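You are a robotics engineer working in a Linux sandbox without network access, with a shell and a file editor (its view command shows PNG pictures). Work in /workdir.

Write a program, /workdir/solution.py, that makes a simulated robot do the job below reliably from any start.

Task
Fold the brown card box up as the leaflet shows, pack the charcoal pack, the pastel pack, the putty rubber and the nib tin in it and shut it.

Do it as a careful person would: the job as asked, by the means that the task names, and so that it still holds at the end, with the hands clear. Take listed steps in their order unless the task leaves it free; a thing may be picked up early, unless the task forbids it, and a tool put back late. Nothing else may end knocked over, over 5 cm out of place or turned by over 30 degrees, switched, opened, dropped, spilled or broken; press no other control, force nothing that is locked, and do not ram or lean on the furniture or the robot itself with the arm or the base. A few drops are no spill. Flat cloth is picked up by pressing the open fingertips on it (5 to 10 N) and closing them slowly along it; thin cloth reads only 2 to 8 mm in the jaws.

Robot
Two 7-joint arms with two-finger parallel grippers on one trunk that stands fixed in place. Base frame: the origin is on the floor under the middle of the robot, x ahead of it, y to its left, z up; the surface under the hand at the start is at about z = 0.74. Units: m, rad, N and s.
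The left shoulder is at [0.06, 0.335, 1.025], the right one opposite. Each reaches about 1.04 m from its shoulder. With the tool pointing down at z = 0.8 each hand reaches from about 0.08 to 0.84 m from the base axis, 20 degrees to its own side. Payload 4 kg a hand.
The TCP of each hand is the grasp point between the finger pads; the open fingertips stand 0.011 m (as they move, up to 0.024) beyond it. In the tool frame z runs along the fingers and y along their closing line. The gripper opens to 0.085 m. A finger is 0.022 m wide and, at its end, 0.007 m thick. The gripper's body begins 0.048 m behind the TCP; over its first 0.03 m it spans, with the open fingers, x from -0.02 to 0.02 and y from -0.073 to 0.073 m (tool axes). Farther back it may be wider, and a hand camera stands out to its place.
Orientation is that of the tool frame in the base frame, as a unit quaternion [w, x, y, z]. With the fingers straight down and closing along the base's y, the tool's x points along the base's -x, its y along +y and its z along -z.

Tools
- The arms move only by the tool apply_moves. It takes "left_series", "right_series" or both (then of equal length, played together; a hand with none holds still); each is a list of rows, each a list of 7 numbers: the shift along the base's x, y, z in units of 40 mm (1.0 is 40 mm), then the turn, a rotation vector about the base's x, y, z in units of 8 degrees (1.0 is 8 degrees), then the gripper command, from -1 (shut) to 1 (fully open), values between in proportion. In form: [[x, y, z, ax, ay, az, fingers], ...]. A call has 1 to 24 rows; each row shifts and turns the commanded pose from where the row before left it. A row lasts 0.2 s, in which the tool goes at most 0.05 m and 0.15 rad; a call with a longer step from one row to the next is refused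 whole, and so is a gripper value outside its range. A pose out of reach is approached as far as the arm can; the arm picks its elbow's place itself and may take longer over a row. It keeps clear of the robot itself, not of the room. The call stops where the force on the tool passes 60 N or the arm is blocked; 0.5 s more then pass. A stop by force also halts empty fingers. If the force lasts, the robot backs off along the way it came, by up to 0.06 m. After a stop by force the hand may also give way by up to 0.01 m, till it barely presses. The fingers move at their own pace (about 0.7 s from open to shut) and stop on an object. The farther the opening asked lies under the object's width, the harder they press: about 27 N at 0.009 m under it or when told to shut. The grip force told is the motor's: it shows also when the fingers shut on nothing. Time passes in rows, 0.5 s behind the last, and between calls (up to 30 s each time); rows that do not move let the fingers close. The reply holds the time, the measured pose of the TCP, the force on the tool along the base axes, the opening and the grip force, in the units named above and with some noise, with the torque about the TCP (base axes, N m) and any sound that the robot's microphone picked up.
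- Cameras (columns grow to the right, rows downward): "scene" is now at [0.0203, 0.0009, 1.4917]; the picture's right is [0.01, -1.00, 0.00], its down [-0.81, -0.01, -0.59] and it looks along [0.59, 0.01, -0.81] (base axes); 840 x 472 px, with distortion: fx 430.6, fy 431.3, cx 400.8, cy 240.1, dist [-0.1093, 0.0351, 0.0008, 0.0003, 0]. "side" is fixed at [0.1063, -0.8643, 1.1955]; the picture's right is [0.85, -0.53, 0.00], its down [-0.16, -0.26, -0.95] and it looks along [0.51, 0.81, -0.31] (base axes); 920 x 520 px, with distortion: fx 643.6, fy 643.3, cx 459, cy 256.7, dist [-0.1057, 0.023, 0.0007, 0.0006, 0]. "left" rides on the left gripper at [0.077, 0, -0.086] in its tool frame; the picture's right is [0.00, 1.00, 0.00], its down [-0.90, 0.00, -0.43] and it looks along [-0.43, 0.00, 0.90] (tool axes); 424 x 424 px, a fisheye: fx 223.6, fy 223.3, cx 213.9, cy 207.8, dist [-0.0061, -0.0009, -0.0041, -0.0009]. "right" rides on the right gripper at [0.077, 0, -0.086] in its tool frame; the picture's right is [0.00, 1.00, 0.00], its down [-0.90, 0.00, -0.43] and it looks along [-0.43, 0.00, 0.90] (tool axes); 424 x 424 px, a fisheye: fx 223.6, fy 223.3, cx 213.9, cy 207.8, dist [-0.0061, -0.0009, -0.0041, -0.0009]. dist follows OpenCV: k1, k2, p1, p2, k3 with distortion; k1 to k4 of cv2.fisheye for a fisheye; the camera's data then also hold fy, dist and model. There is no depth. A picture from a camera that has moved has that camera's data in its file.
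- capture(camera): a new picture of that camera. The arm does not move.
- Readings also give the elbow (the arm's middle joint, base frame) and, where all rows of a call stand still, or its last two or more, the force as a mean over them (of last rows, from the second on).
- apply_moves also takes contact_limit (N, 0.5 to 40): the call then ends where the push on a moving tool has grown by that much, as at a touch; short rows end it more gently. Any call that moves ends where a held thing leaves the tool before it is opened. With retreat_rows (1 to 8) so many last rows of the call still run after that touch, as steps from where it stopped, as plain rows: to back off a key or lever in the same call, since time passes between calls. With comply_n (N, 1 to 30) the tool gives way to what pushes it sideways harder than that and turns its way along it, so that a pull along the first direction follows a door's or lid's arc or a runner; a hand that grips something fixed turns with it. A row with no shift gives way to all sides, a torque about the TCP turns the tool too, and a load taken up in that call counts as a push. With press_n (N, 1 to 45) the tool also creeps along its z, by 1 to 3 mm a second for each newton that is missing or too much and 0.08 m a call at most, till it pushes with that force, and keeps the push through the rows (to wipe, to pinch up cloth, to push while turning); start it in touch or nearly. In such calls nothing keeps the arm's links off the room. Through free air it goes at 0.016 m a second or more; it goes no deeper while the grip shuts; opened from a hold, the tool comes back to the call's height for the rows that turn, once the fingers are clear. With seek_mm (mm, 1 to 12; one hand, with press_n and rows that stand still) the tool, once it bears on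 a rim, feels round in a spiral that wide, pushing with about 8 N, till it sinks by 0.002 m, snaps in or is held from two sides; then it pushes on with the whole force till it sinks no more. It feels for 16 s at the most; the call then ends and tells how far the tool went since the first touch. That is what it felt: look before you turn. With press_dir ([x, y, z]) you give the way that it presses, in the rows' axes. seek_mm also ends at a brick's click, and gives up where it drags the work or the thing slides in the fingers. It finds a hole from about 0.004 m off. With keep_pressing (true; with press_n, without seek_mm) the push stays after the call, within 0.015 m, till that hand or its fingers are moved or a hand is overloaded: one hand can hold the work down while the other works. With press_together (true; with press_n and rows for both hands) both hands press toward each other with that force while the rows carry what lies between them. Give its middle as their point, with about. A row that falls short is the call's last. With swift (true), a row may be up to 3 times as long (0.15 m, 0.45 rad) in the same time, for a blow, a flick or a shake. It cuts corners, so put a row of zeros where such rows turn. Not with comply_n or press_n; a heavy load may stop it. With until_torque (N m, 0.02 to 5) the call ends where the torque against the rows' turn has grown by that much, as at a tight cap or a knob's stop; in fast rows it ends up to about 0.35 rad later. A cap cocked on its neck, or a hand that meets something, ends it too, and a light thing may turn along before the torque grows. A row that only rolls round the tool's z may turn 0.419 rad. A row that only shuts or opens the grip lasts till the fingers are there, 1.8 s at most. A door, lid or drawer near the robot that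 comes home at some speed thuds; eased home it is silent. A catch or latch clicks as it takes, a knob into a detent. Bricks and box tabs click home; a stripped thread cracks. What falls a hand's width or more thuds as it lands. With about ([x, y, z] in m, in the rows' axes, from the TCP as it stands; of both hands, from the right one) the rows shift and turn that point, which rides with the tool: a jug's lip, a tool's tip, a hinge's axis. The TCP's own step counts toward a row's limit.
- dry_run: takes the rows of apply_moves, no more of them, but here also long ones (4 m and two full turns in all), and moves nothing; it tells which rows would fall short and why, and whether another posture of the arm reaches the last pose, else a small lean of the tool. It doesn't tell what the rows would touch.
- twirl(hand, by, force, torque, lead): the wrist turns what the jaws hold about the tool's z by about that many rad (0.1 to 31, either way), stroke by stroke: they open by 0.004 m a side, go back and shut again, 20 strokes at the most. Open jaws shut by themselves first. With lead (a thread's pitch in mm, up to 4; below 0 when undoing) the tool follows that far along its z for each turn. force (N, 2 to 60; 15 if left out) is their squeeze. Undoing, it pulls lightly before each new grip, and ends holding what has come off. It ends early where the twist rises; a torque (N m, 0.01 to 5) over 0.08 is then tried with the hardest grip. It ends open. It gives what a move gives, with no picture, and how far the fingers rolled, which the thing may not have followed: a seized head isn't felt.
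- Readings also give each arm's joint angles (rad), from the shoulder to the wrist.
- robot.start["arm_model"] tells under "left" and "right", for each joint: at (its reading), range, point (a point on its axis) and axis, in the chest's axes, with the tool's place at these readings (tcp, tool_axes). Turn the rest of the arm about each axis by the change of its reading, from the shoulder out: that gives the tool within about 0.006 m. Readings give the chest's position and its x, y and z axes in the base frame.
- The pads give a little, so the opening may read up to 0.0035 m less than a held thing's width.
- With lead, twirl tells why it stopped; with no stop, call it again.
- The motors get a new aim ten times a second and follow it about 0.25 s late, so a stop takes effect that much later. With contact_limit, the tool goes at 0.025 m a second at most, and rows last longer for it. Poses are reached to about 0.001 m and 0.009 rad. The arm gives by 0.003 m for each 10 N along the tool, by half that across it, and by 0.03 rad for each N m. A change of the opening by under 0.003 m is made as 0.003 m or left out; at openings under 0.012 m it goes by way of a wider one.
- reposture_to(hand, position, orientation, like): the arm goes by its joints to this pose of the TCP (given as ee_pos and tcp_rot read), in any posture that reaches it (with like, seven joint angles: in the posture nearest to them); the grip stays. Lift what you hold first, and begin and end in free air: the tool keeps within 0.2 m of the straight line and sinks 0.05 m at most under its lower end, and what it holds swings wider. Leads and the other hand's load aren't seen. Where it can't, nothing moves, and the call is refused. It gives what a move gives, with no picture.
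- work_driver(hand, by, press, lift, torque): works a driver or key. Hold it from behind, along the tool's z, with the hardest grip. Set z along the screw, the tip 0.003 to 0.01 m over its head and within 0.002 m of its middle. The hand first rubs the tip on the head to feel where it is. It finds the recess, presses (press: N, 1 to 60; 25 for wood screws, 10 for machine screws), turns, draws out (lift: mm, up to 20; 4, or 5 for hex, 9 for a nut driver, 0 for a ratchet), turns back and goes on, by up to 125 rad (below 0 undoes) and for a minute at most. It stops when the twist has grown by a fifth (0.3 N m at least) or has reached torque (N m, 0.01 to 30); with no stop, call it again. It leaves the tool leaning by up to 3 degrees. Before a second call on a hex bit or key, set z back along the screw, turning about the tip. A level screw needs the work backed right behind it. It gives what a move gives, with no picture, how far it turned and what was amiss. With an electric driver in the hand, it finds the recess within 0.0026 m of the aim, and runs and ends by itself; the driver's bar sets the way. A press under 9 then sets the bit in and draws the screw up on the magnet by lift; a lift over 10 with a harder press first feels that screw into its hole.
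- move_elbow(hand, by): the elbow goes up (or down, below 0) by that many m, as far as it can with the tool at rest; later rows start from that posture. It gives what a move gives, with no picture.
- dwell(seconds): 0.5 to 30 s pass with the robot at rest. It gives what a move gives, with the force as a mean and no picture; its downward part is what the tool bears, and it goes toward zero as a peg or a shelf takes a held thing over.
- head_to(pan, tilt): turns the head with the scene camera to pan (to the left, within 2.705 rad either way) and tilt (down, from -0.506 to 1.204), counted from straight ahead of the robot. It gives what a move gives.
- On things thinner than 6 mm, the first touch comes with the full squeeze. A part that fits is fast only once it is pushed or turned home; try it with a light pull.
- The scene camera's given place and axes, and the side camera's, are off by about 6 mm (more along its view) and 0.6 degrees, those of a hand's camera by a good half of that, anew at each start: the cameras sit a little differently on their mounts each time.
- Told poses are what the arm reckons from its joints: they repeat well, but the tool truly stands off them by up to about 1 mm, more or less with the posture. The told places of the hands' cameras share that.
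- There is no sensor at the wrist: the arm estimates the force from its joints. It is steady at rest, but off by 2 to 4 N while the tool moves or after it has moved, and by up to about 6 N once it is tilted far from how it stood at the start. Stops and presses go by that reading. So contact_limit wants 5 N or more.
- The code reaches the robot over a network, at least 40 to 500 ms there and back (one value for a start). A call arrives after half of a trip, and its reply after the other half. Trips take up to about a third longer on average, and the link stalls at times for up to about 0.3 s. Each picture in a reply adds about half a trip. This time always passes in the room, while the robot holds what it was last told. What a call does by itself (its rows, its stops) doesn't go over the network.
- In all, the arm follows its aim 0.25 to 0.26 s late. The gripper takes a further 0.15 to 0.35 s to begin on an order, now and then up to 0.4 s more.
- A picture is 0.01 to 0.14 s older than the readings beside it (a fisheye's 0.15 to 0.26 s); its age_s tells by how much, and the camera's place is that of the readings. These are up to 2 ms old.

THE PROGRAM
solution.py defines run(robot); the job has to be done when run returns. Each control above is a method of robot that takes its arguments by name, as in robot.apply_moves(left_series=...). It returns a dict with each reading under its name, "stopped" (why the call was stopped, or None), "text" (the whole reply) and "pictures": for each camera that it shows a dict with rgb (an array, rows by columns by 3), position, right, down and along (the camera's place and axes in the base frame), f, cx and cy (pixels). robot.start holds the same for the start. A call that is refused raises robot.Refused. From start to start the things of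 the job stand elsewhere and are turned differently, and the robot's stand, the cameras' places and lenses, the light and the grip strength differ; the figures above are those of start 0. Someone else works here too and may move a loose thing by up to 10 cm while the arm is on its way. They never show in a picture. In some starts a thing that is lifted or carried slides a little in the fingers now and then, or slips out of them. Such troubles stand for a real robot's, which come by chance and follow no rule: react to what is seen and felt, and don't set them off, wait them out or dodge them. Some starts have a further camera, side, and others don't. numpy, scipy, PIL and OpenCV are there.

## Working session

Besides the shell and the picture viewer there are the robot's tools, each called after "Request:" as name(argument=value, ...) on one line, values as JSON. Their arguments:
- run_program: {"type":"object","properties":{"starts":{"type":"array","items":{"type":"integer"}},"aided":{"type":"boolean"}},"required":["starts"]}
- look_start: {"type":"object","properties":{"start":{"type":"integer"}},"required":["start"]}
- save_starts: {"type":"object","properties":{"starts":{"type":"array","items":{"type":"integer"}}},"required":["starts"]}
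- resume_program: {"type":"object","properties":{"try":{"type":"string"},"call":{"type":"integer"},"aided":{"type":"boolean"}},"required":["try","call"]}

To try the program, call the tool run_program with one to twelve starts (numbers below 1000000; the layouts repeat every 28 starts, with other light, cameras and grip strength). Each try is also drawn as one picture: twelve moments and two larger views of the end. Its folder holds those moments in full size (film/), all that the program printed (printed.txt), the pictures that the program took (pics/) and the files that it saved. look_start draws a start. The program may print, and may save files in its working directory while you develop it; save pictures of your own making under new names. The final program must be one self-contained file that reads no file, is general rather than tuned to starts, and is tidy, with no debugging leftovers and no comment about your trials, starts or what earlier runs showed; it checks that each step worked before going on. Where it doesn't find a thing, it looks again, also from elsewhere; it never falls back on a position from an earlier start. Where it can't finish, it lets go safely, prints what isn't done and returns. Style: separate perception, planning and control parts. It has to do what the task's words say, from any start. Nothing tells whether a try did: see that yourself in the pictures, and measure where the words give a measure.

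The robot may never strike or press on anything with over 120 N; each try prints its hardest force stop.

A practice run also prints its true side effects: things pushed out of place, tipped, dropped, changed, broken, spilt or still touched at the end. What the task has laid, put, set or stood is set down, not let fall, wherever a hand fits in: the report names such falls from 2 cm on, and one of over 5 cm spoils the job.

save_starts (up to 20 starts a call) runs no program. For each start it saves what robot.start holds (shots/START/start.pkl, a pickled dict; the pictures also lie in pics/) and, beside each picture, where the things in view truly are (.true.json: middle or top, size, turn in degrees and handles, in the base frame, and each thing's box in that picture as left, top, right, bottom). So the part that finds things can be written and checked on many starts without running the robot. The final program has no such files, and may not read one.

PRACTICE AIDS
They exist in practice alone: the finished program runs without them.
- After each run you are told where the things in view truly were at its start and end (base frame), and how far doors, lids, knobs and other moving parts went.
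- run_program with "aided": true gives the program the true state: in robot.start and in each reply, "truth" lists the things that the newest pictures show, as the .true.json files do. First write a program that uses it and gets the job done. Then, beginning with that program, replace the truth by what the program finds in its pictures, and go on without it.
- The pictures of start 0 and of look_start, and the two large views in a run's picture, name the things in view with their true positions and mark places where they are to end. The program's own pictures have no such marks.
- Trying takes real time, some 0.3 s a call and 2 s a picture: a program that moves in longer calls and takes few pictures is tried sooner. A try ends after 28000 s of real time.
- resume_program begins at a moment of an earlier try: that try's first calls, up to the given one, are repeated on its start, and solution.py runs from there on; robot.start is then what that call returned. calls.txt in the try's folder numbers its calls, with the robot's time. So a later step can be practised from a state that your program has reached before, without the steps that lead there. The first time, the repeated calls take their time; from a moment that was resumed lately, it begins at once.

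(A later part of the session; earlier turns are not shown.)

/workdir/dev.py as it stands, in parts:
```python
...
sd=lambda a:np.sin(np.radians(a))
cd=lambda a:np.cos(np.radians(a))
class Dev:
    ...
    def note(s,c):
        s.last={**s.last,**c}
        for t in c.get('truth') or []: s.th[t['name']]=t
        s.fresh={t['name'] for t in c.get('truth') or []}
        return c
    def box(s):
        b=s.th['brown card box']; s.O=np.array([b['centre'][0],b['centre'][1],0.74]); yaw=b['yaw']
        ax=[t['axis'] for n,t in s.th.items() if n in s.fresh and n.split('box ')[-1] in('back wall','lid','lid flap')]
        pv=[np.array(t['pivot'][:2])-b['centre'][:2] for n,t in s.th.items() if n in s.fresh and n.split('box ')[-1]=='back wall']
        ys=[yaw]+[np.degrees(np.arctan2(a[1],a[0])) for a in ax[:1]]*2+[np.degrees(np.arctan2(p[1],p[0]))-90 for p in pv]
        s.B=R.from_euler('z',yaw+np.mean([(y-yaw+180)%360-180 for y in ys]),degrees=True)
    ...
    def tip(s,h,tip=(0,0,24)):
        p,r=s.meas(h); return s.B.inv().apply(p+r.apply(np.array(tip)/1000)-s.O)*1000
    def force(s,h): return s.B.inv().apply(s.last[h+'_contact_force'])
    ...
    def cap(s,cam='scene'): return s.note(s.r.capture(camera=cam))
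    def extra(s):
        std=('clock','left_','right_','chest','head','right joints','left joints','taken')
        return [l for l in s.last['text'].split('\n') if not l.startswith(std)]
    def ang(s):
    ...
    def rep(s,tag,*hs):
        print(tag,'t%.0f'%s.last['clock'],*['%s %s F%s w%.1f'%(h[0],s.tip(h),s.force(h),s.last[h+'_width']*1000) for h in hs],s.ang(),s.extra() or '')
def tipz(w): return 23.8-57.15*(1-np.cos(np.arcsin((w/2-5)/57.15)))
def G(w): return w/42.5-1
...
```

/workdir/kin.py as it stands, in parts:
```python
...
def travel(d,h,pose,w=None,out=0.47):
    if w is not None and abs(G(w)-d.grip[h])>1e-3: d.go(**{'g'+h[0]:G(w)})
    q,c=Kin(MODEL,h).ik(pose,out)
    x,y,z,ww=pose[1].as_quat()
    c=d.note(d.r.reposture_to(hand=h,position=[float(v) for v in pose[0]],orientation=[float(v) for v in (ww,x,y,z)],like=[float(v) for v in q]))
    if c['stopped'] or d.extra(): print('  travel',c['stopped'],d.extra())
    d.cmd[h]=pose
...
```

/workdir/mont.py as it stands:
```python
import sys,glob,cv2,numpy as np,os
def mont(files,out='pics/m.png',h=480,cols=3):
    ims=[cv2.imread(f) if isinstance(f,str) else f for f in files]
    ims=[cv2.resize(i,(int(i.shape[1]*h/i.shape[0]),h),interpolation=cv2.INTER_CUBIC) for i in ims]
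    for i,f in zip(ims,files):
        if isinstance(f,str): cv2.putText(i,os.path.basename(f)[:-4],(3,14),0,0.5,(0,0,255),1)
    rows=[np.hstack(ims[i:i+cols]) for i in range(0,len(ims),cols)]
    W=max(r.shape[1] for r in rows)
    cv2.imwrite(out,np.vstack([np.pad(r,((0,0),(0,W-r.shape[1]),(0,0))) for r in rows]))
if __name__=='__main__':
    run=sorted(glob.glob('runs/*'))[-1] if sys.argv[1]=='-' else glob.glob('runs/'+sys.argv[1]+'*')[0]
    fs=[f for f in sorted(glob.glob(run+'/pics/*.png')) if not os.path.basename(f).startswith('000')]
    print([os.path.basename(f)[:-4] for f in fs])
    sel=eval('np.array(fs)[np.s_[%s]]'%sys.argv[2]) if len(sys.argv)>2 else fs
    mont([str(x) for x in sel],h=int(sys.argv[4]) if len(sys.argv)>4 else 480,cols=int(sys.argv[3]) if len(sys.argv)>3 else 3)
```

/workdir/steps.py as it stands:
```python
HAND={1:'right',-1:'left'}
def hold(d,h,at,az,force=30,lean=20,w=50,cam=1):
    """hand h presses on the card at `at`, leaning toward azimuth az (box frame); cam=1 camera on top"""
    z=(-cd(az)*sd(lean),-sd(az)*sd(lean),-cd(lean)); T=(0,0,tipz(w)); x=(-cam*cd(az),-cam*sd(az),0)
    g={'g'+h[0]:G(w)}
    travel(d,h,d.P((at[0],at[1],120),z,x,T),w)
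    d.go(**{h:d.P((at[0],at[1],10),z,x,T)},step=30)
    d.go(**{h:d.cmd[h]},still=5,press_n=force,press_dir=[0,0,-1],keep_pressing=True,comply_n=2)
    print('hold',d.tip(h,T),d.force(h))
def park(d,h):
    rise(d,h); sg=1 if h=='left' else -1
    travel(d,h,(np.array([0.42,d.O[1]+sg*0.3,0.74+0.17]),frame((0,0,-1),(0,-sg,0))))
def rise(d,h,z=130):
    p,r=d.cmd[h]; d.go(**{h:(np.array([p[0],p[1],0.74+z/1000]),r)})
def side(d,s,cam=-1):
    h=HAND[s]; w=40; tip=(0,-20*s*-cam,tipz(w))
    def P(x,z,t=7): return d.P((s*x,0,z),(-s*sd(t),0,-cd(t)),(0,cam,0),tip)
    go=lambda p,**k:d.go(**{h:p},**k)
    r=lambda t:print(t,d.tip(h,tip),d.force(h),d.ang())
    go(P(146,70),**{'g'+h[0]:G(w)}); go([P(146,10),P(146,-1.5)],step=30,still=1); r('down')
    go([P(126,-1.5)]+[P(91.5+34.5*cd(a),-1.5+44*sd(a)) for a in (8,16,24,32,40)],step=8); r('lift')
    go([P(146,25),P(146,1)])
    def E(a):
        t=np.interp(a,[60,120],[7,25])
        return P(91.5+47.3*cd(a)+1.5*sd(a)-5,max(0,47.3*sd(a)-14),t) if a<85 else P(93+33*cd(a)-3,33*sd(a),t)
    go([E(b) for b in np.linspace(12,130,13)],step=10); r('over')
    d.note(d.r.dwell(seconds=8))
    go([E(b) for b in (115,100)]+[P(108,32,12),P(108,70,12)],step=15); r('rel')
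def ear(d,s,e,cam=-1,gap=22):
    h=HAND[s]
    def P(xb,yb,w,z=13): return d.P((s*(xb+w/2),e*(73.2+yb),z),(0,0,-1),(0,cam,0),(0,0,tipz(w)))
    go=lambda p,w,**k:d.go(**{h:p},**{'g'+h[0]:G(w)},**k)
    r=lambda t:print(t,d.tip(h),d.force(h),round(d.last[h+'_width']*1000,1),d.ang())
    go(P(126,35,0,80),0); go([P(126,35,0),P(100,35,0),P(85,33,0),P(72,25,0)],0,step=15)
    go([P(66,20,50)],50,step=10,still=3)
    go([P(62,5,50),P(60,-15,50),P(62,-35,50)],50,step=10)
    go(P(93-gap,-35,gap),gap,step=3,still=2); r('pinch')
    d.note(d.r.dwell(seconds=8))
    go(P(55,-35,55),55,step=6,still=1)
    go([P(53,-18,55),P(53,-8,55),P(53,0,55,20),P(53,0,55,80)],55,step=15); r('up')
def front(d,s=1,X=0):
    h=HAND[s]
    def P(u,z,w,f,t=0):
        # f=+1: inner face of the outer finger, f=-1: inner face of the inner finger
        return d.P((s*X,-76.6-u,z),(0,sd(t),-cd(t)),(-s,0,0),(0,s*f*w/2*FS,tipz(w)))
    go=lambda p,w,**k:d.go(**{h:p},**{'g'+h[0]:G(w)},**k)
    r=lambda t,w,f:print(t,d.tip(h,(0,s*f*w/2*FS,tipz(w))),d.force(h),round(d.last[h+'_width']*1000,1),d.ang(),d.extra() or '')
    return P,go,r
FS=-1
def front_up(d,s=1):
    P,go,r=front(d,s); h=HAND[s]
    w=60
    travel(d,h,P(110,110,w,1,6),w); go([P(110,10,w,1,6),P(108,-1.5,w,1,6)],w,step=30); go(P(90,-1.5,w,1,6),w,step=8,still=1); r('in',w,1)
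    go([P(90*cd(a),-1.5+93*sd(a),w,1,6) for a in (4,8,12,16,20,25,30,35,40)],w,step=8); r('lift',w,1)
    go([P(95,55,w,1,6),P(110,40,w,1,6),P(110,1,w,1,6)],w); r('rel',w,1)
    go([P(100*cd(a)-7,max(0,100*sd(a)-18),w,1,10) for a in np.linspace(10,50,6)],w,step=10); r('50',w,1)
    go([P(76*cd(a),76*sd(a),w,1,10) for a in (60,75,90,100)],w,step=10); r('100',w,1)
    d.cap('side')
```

Request:
resume_program(try="015_start15", call=67, aided=true)

```text
start 15: the program ran to its end; ended at 254 s after 54 calls; force stops 0; side effects: none; picture: runs/020_start15/film.png
truly, at the start (base frame, m): brown card box middle [0.51, 0.106, 0.741], turned -96.0 degrees; charcoal pack middle [0.438, -0.133, 0.757], turned 32.0 degrees; brown card box inside top [0.512, 0.106, 0.743], turned -96.0 degrees; pastel pack middle [0.471, -0.195, 0.757], turned 29.0 degrees; putty rubber middle [0.503, -0.256, 0.756], turned 27.0 degrees; nib tin middle [0.536, -0.318, 0.757], turned 28.0 degrees; brown card box back wall middle [0.61, 0.096, 0.741], turned to -0.0 degrees (shut 90.0, open 0.0); goods board middle [0.488, -0.228, 0.744], turned 28.0 degrees; brown card box right side middle [0.498, -0.008, 0.741], turned to 0.0 degrees (shut 90.0, open 0.0); brown card box left side middle [0.522, 0.221, 0.741], turned to 0.0 degrees (shut 90.0, open 0.0); brown card box front wall middle [0.41, 0.117, 0.741], turned to -0.0 degrees (shut 90.0, open 0.0); brown card box right back ear middle [0.597, -0.018, 0.741], turned to 0.0 degrees (shut 90.0, open 0.0); brown card box left back ear middle [0.621, 0.21, 0.741], turned to 0.0 degrees (shut 90.0, open 0.0); brown card box wall top middle [0.384, 0.119, 0.741], turned to -0.0 degrees (shut 90.0, open 0.0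); brown card box right front ear middle [0.396, 0.003, 0.741], turned to -0.0 degrees (shut 90.0, open 0.0); brown card box lid middle [0.704, 0.086, 0.741], turned to 0.0 degrees (shut 90.0, open 0.0)
truly, at the end (base frame, m): brown card box middle [0.515, 0.107, 0.742], turned -96.0 degrees; charcoal pack middle [0.438, -0.133, 0.757], turned 32.0 degrees; brown card box inside top [0.517, 0.107, 0.743], turned -96.0 degrees; pastel pack middle [0.471, -0.195, 0.757], turned 29.0 degrees; putty rubber middle [0.503, -0.256, 0.756], turned 27.0 degrees; nib tin middle [0.536, -0.318, 0.757], turned 28.0 degrees; brown card box inner wall middle [0.414, 0.117, 0.805], turned to 49.4 degrees (shut 90.0, open 0.0); brown card box wall top middle [0.408, 0.118, 0.781], turned to 11.8 degrees (shut 90.0, open 0.0); brown card box front wall middle [0.424, 0.116, 0.76], turned to 50.1 degrees (shut 90.0, open 0.0); brown card box left front ear middle [0.448, 0.182, 0.77], turned to 87.2 degrees (shut 90.0, open 0.0); brown card box right front ear middle [0.434, 0.047, 0.771], turned to 87.1 degrees (shut 90.0, open 0.0); brown card box left back ear middle [0.594, 0.169, 0.77], turned to 93.7 degrees (shut 90.0, open 0.0); brown card box right back ear middle [0.579, 0.029, 0.77], turned to 93.8 degrees (shut 90.0, open 0.0); brown card box back wall middle [0.615, 0.096, 0.742], turned to 0.0 degrees (shut 90.0, open 0.0); brown card box left side middle [0.526, 0.202, 0.765], turned to 78.3 degrees (shut 90.0, open 0.0); brown card box right side middle [0.505, 0.011, 0.765], turned to 77.9 degrees (shut 90.0, open 0.0)
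truly, parts that move: brown card box back wall turns from 90 (shut) to 0 (open) degrees: -0 at the start, -0 to -0 on the way, 0 at the end; brown card box right side turns from 90 (shut) to 0 (open) degrees: 0 at the start, 0 to 81.5 on the way, 77.9 at the end; brown card box left side turns from 90 (shut) to 0 (open) degrees: 0 at the start, 0 to 81.4 on the way, 78.3 at the end; brown card box front wall turns from 90 (shut) to 0 (open) degrees: -0 at the start, -0 to 93.5 on the way, 50.1 at the end; brown card box right back ear turns from 90 (shut) to 0 (open) degrees: 0 at the start, 0 to 93.8 on the way, 93.8 at the end; brown card box left back ear turns from 90 (shut) to 0 (open) degrees: 0 at the start, 0 to 93.8 on the way, 93.7 at the end; brown card box wall top turns from 90 (shut) to 0 (open) degrees: -0 at the start, -0 to 27.1 on the way, 11.8 at the end; brown card box right front ear turns from 90 (shut) to 0 (open) degrees: -0 at the start, -0 to 107.2 on the way, 87.1 at the end
 [   0.4 -164.3    8.5] [-0.9  0.7  0.3] 59.2  box[0 3 1] -96 
ramp [  -0.1 -158.8   20.3] [-0.2 -1.   0.9] 59.6 WT=12 IW=21 box[0 3 1] -96 
ramp [  -0.1 -152.4   35.2] [-1.1 -0.2 -0.5] 59.2 FW=10 WT=15 IW=25 box[0 3 1] -96 
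ramp [   0.2 -142.3   49.5] [-0.9  0.3 -2. ] 59.2 FW=17 WT=18 IW=28 box[0 3 1] -96 
ramp [   0.1 -128.6   62.5] [-0.1 -2.1  0.2] 59.6 FW=27 WT=20 IW=32 box[0 3 1] -96 
rel [   0.1 -201.4  109.8] [-0.3  0.5 -0.4] 59.2 FW=10 WT=10 IW=18 box[0 3 1] -96 
low [  -0.5 -194.7   24.2] [-0.4  0.6  1.2] 0.0  box[0 3 1] -96 
arc30 [  -0.6 -173.5   31.3] [ 1.3 -4.9  1.9] 0.0 FW=9 WT=12 IW=22 box[0 3 1] -96 
arc50 [  -0.4 -143.3   52.9] [ 0.7 -4.8  2.1] 0.0 FW=14 WT=26 IW=44 box[0 3 1] -96 
arc70 [  -0.1 -111.8   72.7] [-0.3 -2.5  0. ] 0.0 FW=40 IW=42 box[0 3 1] -96 
arc90 [  0.  -83.3  80.6] [ 0.1 -2.6  1.2] 0.0 FW=64 WT=23 IW=37 box[0 3 1] -96 
over [  0.  -69.3  80.1] [ 0.4 -2.8  3.2] 0.0 FW=75 WT=22 IW=36 box[0 3 1] -96 
over [ -0.1 -53.7  73.9] [-0.4 -1.6  3.9] 0.0 FW=84 WT=24 IW=39 box[0 3 1] -96 
over [ -0.1 -41.7  64.7] [ 1.9 -0.5  6.6] 0.0 RS=76 RFE=102 LS=75 LFE=105 FW=92 WT=26 IW=46 box[0 3 1] -96 
over [ -0.1 -39.5  60.8] [ 3.3 -2.8 12. ] 0.0 RFE=104 LS=76 LFE=108 FW=94 IW=51 box[0 3 1] -96 
open [ -0.3 -63.6  55. ] [ 0.9 -0.8  3.9] 50.0 RS=80 RFE=107 LS=80 LFE=107 WT=24 IW=64 box[0 3 1] -96 
down [ -0.5 -57.9  50.1] [ 1.9  4.4 14. ] 52.8 WT=22 IW=68 box[0 3 1] -96 
down [ -1.2 -63.6  30.6] [-0.4  0.6  8.3] 52.8 RS=81 RFE=88 LS=81 LFE=88 FW=80 WT=20 IW=86 box[0 3 1] -96 
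down [ -1.3 -64.5  15.2] [ 0.9 -0.7  9.4] 54.4  box[0 3 1] -96 
  STOP stopped in row 2 (right hand): the held thing left the tool; the commanded pose is now the measured one
close [ -1.3 -60.5  14.1] [ 0.8 -1.5  7.3] 48.4 RFE=95 LFE=94 FW=89 IW=85 box[0 3 1] -96 
close [ -1.1 -63.9  12.4] [-0.1  0.7  6.5] 48.4 RFE=90 LFE=89 FW=85 IW=87 box[0 3 1] -96 
close [ -1.  -68.3  12.2] [0.4 0.1 4.9] 45.2 RFE=88 FW=82 IW=86 box[0 3 1] -96 
close [ -1.1 -69.9  12.5] [-0.6  3.2  5. ] 44.8 LFE=88 FW=81 box[0 3 1] -96 
close [ -0.8 -70.5  12.8] [0.2 3.1 6. ] 44.4 RFE=88 box[0 2 1] -96 
open [ -0.8 -71.8  14.3] [0.5 1.3 8.7] 42.8 FW=80 box[0 2 1] -96 
  STOP stopped in row 3 (right hand): the held thing left the tool; the commanded pose is now the measured one
up [ -0.5 -73.   99.9] [ 1.   0.4 -0.5] 29.6 RS=78 LS=78 FW=50 WT=12 IW=49 box[0 2 1] -96 
  STOP stopped in row 3 (left hand): the held thing left the tool; the commanded pose is now the measured one
end t254  box[0 2 2] -96
```

```bash
cd /workdir; head -9 runs/020_start15/printed.txt | cut -c1-150; python3 mont.py - : 3 420
```

```text
hold [-0.3 35.1  6.3] [-2.1 -2.2 28.8]
down [   0.3 -185.2    0.9] [ 0.4 -0.5  5.9] 59.6 LBE=94 RS=75 RFE=93 RBE=94 LS=72 LFE=93 box[0 0 1] -96 
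in [  -0.7 -174.4    0.7] [  2.9 -14.1   5.7] 61.6  box[0 0 1] -96 
lift40 [  -0.7 -164.4   29.7] [  2.5 -11.6   3.3] 61.6 FW=3 WT=15 IW=15 box[0 2 1] -96 
lift56 [  -0.6 -153.7   39.5] [ 3.1 -9.8  4.5] 61.2 WT=27 IW=26 box[0 3 1] -96 
lift72 [  -0.9 -141.5   46.4] [ 2.1 -6.7  6.6] 60.8 IW=44 box[0 3 1] -96 
rel [   0.3 -191.1    4.5] [0.3 1.6 1. ] 59.2 WT=9 IW=17 box[0 3 1] -96 
ramp [  -0.  -171.1    4. ] [-0.4  0.7  0.8] 59.2  box[0 3 1] -96 
ramp [   0.4 -164.3    8.5] [-0.9  0.7  0.3] 59.2  box[0 3 1] -96 
['089_scene', '090_scene', '127_side', '141_side', '142_right', '149_scene', '150_right']
```

View /workdir/pics/m.png

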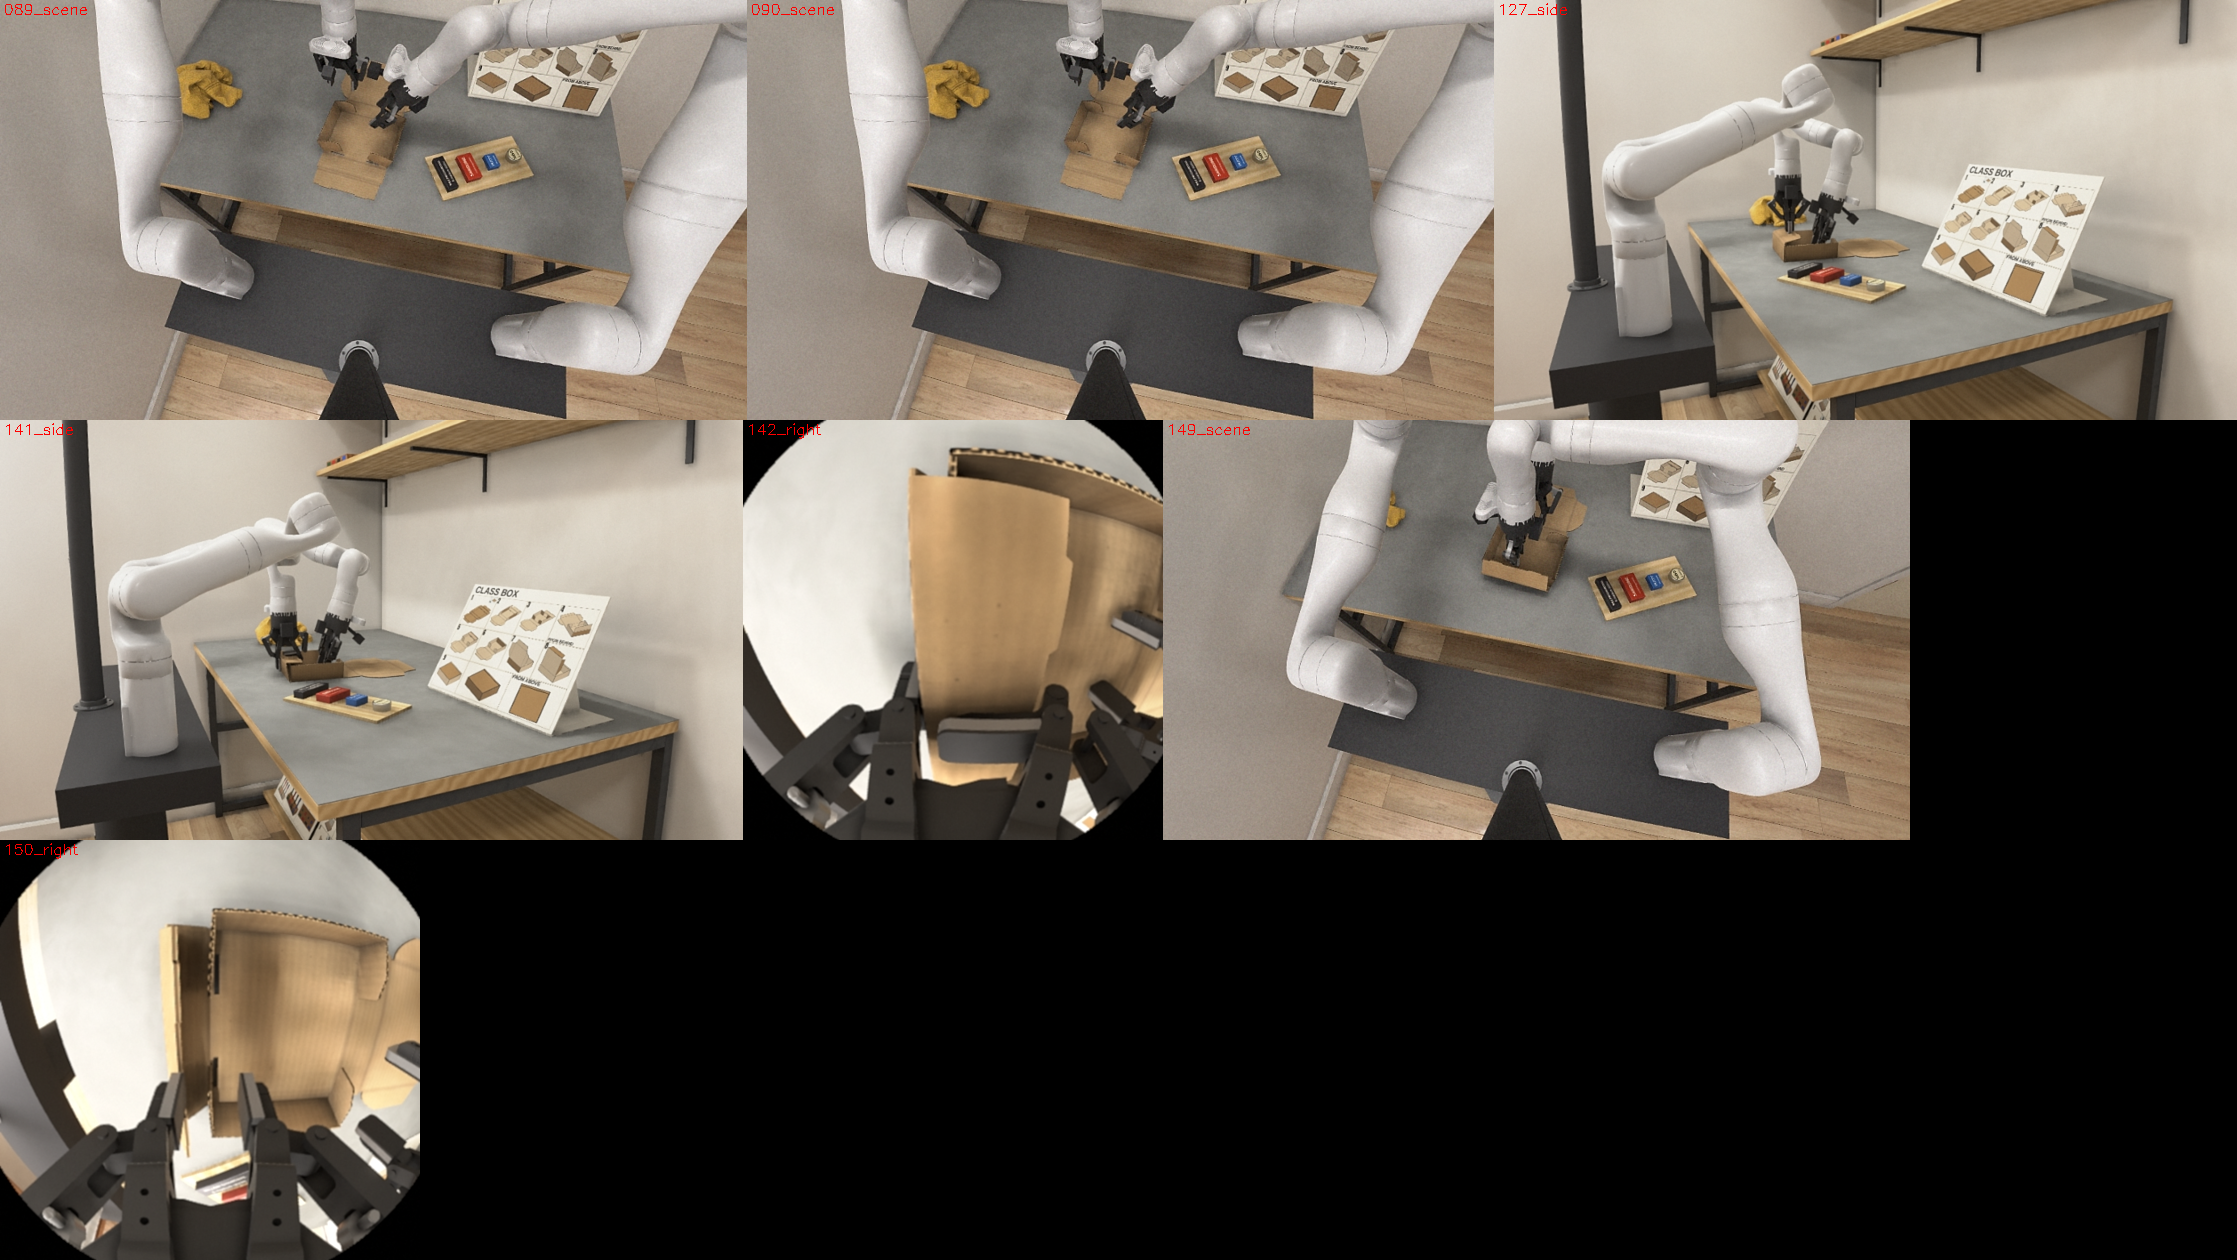

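```bash
cd /workdir; cat > exp.py <<'EOF'
def run(robot):
    d=Dev(robot); d.cap(); d.box()
    park(d,'right')
    hold(d,'left',(0,35),90,cam=-1,force=36)
    P,go,r=front(d,1); h='right'; w=60
    travel(d,h,P(110,110,w,1,7),w); go([P(110,10,w,1,7),P(108,-1.5,w,1,7)],w,step=30,still=1)
    go(P(87,-1.5,w,1,7),w,step=8,still=1); r('in',w,1)
    go([P(47+40*cd(a),-1.5+47*sd(a),w,1,7) for a in range(8,73,8)],w,step=8); r('lift72',w,1)
    go([P(90,45,w,1,10),P(125,40,w,1,15)],w); r('rel',w,1)
    d.box()
    def C(y,z,w=0,t=0): return d.P((0,y-w/2,z),(0,sd(t),-cd(t)),(-1,0,0),(0,0,tipz(w)))
    rr=lambda t,w=0:print(t,d.tip(h,(0,0,tipz(w))),d.force(h),round(d.last[h+'_width']*1000,1),d.ang(),d.extra() or '')
    go(C(-205,40,0,30),0); go(C(-197,6,0,40),0); rr('low')
    for u,z,t in ((85,8,40),(76,18,38),(66,38,30),(49,58,15),(26,72,0),(0,76,0),(-15,72,0),(-28,62,0),(-33,52,0),(-33,45,0)):
        go(C(-76.6-u,z,0,t),0,step=10); rr('arc')
    go(C(-48,45,32),32,still=3); rr('open',32)
    for z in (35,25,15,8):
        go(C(-48,z,32),32,step=6); rr('down',32)
    d.cap('right')
    for w in (24,16,10,2):
        go(C(-80+w if w>9 else -72.5,8,w),w,step=8,still=2); rr('close',w)
    d.note(d.r.dwell(seconds=2)); d.cap('side'); d.cap('right')
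    go(C(-73+12,8,24),24,still=3); rr('open',24)
    go(C(-73+12,100,24),24); rr('up',24); rise(d,'left'); d.cap(); d.cap('right'); d.rep('end')
EOF
cat dev.py kin.py steps.py exp.py > solution.py
```

```text
(no output)
```

Request:
resume_program(try="015_start15", call=67, aided=true)

```text
start 15: the program ran to its end; ended at 234 s after 45 calls; force stops 0; side effects: none; picture: runs/021_start15/film.png
truly, at the start (base frame, m): brown card box middle [0.51, 0.106, 0.741], turned -96.0 degrees; charcoal pack middle [0.438, -0.133, 0.757], turned 32.0 degrees; brown card box inside top [0.512, 0.106, 0.743], turned -96.0 degrees; pastel pack middle [0.471, -0.195, 0.757], turned 29.0 degrees; putty rubber middle [0.503, -0.256, 0.756], turned 27.0 degrees; nib tin middle [0.536, -0.318, 0.757], turned 28.0 degrees; brown card box back wall middle [0.61, 0.096, 0.741], turned to -0.0 degrees (shut 90.0, open 0.0); goods board middle [0.488, -0.228, 0.744], turned 28.0 degrees; brown card box right side middle [0.498, -0.008, 0.741], turned to 0.0 degrees (shut 90.0, open 0.0); brown card box left side middle [0.522, 0.221, 0.741], turned to 0.0 degrees (shut 90.0, open 0.0); brown card box front wall middle [0.41, 0.117, 0.741], turned to -0.0 degrees (shut 90.0, open 0.0); brown card box right back ear middle [0.597, -0.018, 0.741], turned to 0.0 degrees (shut 90.0, open 0.0); brown card box left back ear middle [0.621, 0.21, 0.741], turned to 0.0 degrees (shut 90.0, open 0.0); brown card box wall top middle [0.384, 0.119, 0.741], turned to -0.0 degrees (shut 90.0, open 0.0); brown card box right front ear middle [0.396, 0.003, 0.741], turned to -0.0 degrees (shut 90.0, open 0.0); brown card box lid middle [0.704, 0.086, 0.741], turned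 to 0.0 degrees (shut 90.0, open 0.0)
truly, at the end (base frame, m): brown card box middle [0.514, 0.107, 0.741], turned -96.0 degrees; charcoal pack middle [0.438, -0.133, 0.757], turned 32.0 degrees; brown card box inside top [0.516, 0.107, 0.743], turned -96.0 degrees; pastel pack middle [0.471, -0.195, 0.757], turned 29.0 degrees; putty rubber middle [0.503, -0.256, 0.756], turned 27.0 degrees; nib tin middle [0.536, -0.318, 0.757], turned 28.0 degrees; brown card box inner wall middle [0.417, 0.117, 0.806], turned to 53.1 degrees (shut 90.0, open 0.0); brown card box wall top middle [0.408, 0.118, 0.782], turned to 9.7 degrees (shut 90.0, open 0.0); brown card box front wall middle [0.424, 0.116, 0.76], turned to 52.9 degrees (shut 90.0, open 0.0); brown card box left front ear middle [0.448, 0.182, 0.77], turned to 88.4 degrees (shut 90.0, open 0.0); brown card box right front ear middle [0.434, 0.047, 0.771], turned to 88.4 degrees (shut 90.0, open 0.0); brown card box left back ear middle [0.593, 0.169, 0.77], turned to 93.7 degrees (shut 90.0, open 0.0); brown card box right back ear middle [0.578, 0.029, 0.77], turned to 93.8 degrees (shut 90.0, open 0.0); brown card box back wall middle [0.614, 0.096, 0.742], turned to 0.0 degrees (shut 90.0, open 0.0); brown card box left side middle [0.524, 0.203, 0.765], turned to 78.3 degrees (shut 90.0, open 0.0); brown card box right side middle [0.504, 0.011, 0.765], turned to 77.9 degrees (shut 90.0, open 0.0)
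truly, parts that move: brown card box back wall turns from 90 (shut) to 0 (open) degrees: -0 at the start, -0 to -0 on the way, 0 at the end; brown card box right side turns from 90 (shut) to 0 (open) degrees: 0 at the start, 0 to 81.4 on the way, 77.9 at the end; brown card box left side turns from 90 (shut) to 0 (open) degrees: 0 at the start, 0 to 81.4 on the way, 78.3 at the end; brown card box front wall turns from 90 (shut) to 0 (open) degrees: -0 at the start, -0 to 97.1 on the way, 52.9 at the end; brown card box right back ear turns from 90 (shut) to 0 (open) degrees: 0 at the start, 0 to 93.8 on the way, 93.8 at the end; brown card box left back ear turns from 90 (shut) to 0 (open) degrees: 0 at the start, 0 to 93.8 on the way, 93.7 at the end; brown card box wall top turns from 90 (shut) to 0 (open) degrees: -0 at the start, -0 to 23.1 on the way, 9.7 at the end; brown card box right front ear turns from 90 (shut) to 0 (open) degrees: -0 at the start, -0 to 122.7 on the way, 88.4 at the end
hold [ 0.1 35.7  5.9] [-1.8 -4.  34.6]
in [  -0.7 -174.5    0.7] [  2.7 -12.6   5.5] 61.6 LBE=94 RS=75 RFE=93 RBE=94 LS=72 LFE=93 box[0 0 1] -96 
lift72 [  -0.9 -141.5   46.5] [ 3.3 -7.7  7.4] 60.4 WT=19 IW=55 box[0 1 1] -96 
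rel [   0.3 -200.8   39.3] [-0.   1.2  0.4] 59.2 WT=5 IW=24 box[0 1 1] -96 
low [   0.4 -197.1    6.2] [-0.9  1.5  1.7] 0.0  box[0 0 1] -96 
arc [   0.5 -161.7    7.7] [-0.9  0.  -0.2] 0.0 FW=3 WT=8 IW=28 box[0 0 1] -96 
arc [   0.3 -152.9   18. ] [-0.4 -0.9 -0.7] 0.0 FW=8 WT=12 IW=34 box[0 0 1] -96 
arc [   0.3 -143.2   37.3] [-0.1 -1.  -1.2] 0.0 FW=21 WT=14 IW=37 box[0 0 1] -96 
arc [   0.4 -126.4   58.3] [ 0.4 -2.   0.8] 0.0 FW=39 WT=15 IW=40 box[0 0 1] -96 
arc [   0.9 -103.1   72.4] [ 0.9 -2.9  0.8] 0.0 FW=59 IW=39 box[0 0 1] -96 
arc [  0.5 -76.9  76.2] [-0.2 -1.   0.9] 0.0 FW=78 WT=14 IW=38 box[0 0 1] -96 
arc [  0.3 -61.9  72.7] [-0.9 -1.5  2.8] 0.0 FW=89 box[0 0 1] -96 
arc [ -0.1 -49.7  63.9] [ 0.4 -2.   5.8] 0.0 RFE=112 LS=73 LFE=110 FW=95 WT=19 IW=47 box[0 0 1] -96 
arc [  0.3 -46.7  60. ] [ 5.5 -7.3 16. ] 0.0 RFE=123 LFE=116 FW=97 WT=21 IW=50 box[0 0 1] -96 
arc [  0.1 -46.2  59.1] [ 7.1 -8.1 24.7] 0.0 RS=74 LFE=117 WT=23 box[0 0 1] -96 
open [  0.  -58.4  53.9] [ 1.   3.6 13.4] 34.0 RS=76 RFE=120 LS=77 FW=95 IW=59 box[0 0 1] -96 
down [ -0.1 -56.6  51.5] [ 2.2  4.4 25.6] 34.8 LFE=118 IW=60 box[0 0 1] -96 
down [ -1.8 -62.1  39.6] [-0.8  1.  21.4] 37.2 RS=78 RFE=115 LS=78 LFE=115 WT=21 IW=63 box[0 0 1] -96 
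down [ -1.8 -65.1  26. ] [ 3.1 -3.5 19.3] 39.2 RFE=102 LFE=102 FW=93 WT=17 IW=67 box[0 0 1] -96 
down [ -2.  -64.9  22.4] [ 3.2 -4.8 23.6] 40.8 WT=15 IW=73 box[0 0 1] -96 
close [ -1.9 -67.   18.9] [ 1.6 -0.8 18.1] 40.0 RS=79 RFE=98 LS=79 LFE=98 FW=89 WT=17 IW=78 box[0 0 1] -96 
close [ -1.7 -68.5  17.5] [-1.   3.4 14.3] 39.6 RFE=95 LFE=95 FW=87 WT=16 IW=82 box[0 0 1] -96 
close [ -2.  -73.   16.4] [-0.1  1.4 13.3] 39.2 RS=81 RFE=88 LS=81 LFE=88 FW=82 IW=88 box[0 0 1] -96 
close [ -1.9 -73.1  16. ] [-0.8  0.4 12.4] 39.2  box[0 0 1] -96 
open [ -1.8 -72.9  15.1] [-0.5 -0.5 10.5] 39.2 IW=91 box[0 0 1] -96 
  STOP stopped in row 3 (right hand): the held thing left the tool; the commanded pose is now the measured one
up [  0.2 -73.1 100.1] [0.6 0.1 0.3] 23.6 RS=78 LS=78 FW=53 WT=10 IW=53 box[0 0 1] -96 
  STOP stopped in row 3 (left hand): the held thing left the tool; the commanded pose is now the measured one
end t234  box[0 0 1] -96
```

```bash
cd /workdir; head -9 runs/021_start15/printed.txt | cut -c1-150; python3 mont.py - 2: 3 420
```

```text
hold [ 0.1 35.7  5.9] [-1.8 -4.  34.6]
in [  -0.7 -174.5    0.7] [  2.7 -12.6   5.5] 61.6 LBE=94 RS=75 RFE=93 RBE=94 LS=72 LFE=93 box[0 0 1] -96 
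lift72 [  -0.9 -141.5   46.5] [ 3.3 -7.7  7.4] 60.4 WT=19 IW=55 box[0 1 1] -96 
rel [   0.3 -200.8   39.3] [-0.   1.2  0.4] 59.2 WT=5 IW=24 box[0 1 1] -96 
low [   0.4 -197.1    6.2] [-0.9  1.5  1.7] 0.0  box[0 0 1] -96 
arc [   0.5 -161.7    7.7] [-0.9  0.  -0.2] 0.0 FW=3 WT=8 IW=28 box[0 0 1] -96 
arc [   0.3 -152.9   18. ] [-0.4 -0.9 -0.7] 0.0 FW=8 WT=12 IW=34 box[0 0 1] -96 
arc [   0.3 -143.2   37.3] [-0.1 -1.  -1.2] 0.0 FW=21 WT=14 IW=37 box[0 0 1] -96 
arc [   0.4 -126.4   58.3] [ 0.4 -2.   0.8] 0.0 FW=39 WT=15 IW=40 box[0 0 1] -96 
['089_scene', '090_scene', '124_right', '130_side', '131_right', '138_scene', '139_right']
```

View /workdir/pics/m.png

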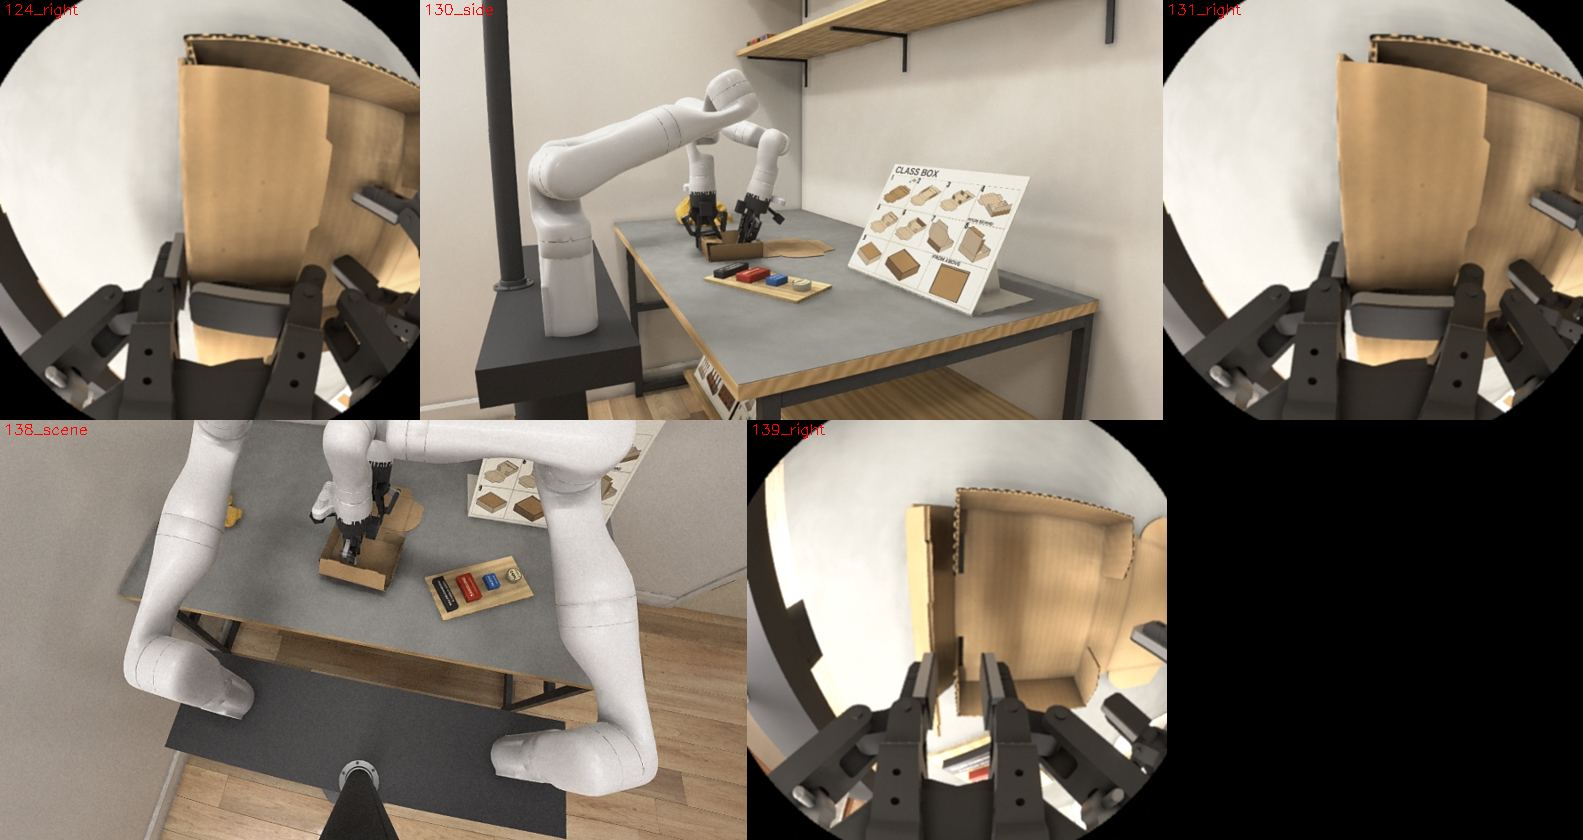

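```bash
cd /workdir
python3 - <<'EOF'
s=open('steps.py').read()
s=s.replace("def side(d,s,cam=-1):","def side(d,s,cam=-1,top=150):")
s=s.replace("""    go(P(146,70),**{'g'+h[0]:G(w)}); go([P(146,10),P(146,-1.5)],step=30,still=1); r('down')""","""    travel(d,h,P(146,110),w); go([P(146,10),P(146,-1.5)],step=30,still=1)""")
s=s.replace("""    go([E(b) for b in np.linspace(12,130,13)],step=10); r('over')
    d.note(d.r.dwell(seconds=8))
    go([E(b) for b in (115,100)]""","""    go([E(b) for b in np.linspace(12,130,13)],step=10); r('over')
    go([E(b) for b in np.linspace(135,top,4)],step=10); r('over')
    d.note(d.r.dwell(seconds=8)); r('held')
    go([E(b) for b in (135,115,100,85)]""")
s=s.replace("""    go([P(53,-18,55),P(53,-8,55),P(53,0,55,20),P(53,0,55,80)],55,step=15); r('up')""","""    go([P(53,-18,55),P(53,-8,55),P(53,0,55,20),P(53,0,55,60)],55,step=15); r('up')
    if e==-1:
        go([P(60,-73,50,60),P(60,-73,50,25),P(40,-73,50,25)],50,step=15,still=4); r('set')
        go([P(60,-73,50,25),P(60,-73,50,80)],50,step=15); r('set')""")
s=s[:s.index("def front_up")]+'''def front_up(d):
    P,go,r=front(d,1); h='right'; w=60
    travel(d,h,P(110,110,w,1,7),w); go([P(110,10,w,1,7),P(108,-1.5,w,1,7)],w,step=30,still=1)
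    go(P(87,-1.5,w,1,7),w,step=8,still=1); r('in',w,1)
    go([P(47+40*cd(a),-1.5+47*sd(a),w,1,7) for a in range(8,73,8)],w,step=8); r('lift72',w,1)
    go([P(90,45,w,1,10),P(125,40,w,1,15)],w); r('rel',w,1)
    d.box()
    def C(y,z,w=0,t=0): return d.P((0,y-w/2,z),(0,sd(t),-cd(t)),(-1,0,0),(0,0,tipz(w)))
    rr=lambda t,w=0:print(t,d.tip(h,(0,0,tipz(w))),d.force(h),round(d.last[h+'_width']*1000,1),d.ang(),d.extra() or '')
    go(C(-205,40,0,30),0); go(C(-197,6,0,40),0)
    go([C(-76.6-u,z,0,t) for u,z,t in ((85,8,40),(76,18,38),(66,38,30),(49,58,15),(26,72,0),(0,76,0),(-15,72,0))],0,step=10); rr('up')
    for u,z in ((-28,62),(-33,52),(-33,45),(-31,38)):
        go(C(-76.6-u,z),0,step=10); rr('arc')
        if d.force(h)[2]>18: return
    go(C(-47,36,34),34,still=3); rr('open',34)
    for z in (28,18,8):
        go(C(-47,z,34),34,step=6); rr('down',34)
        if d.force(h)[2]>18: return
    d.cap('right')
    for w in (24,16,10,2):
        go(C(-80+w if w>9 else -72.5,8,w),w,step=8,still=2); rr('close',w)
    d.note(d.r.dwell(seconds=2)); d.cap('right')
    go(C(-73+12,8,24),24,still=3); rr('open',24)
    go(C(-73+12,100,24),24); rr('up',24)
'''
open('steps.py','w').write(s)
EOF
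cat > exp.py <<'EOF'
def run(robot):
    d=Dev(robot)
    for s in (-1,1):
        h,o=HAND[s],HAND[-s]
        park(d,h); d.cap(); d.box()
        hold(d,o,(-35*s,0),90+90*s,lean=30,w=60); side(d,s); rise(d,o); rise(d,h)
    for s in (1,-1):
        h,o=HAND[s],HAND[-s]
        park(d,h); d.cap(); d.box()
        hold(d,o,(-35*s,0),90+90*s,lean=30,w=60,force=15)
        travel(d,h,d.P((s*126,108,120)),0)
        ear(d,s,1); ear(d,s,-1); rise(d,o); rise(d,h)
    park(d,'left'); park(d,'right'); d.cap(); d.box(); d.rep('EARS DONE')
    hold(d,'left',(0,35),90,cam=-1,force=36)
    front_up(d)
    rise(d,'right'); rise(d,'left'); d.cap(); d.cap('right'); d.rep('end')
EOF
cat dev.py kin.py steps.py exp.py > solution.py
```

```text
(no output)
```

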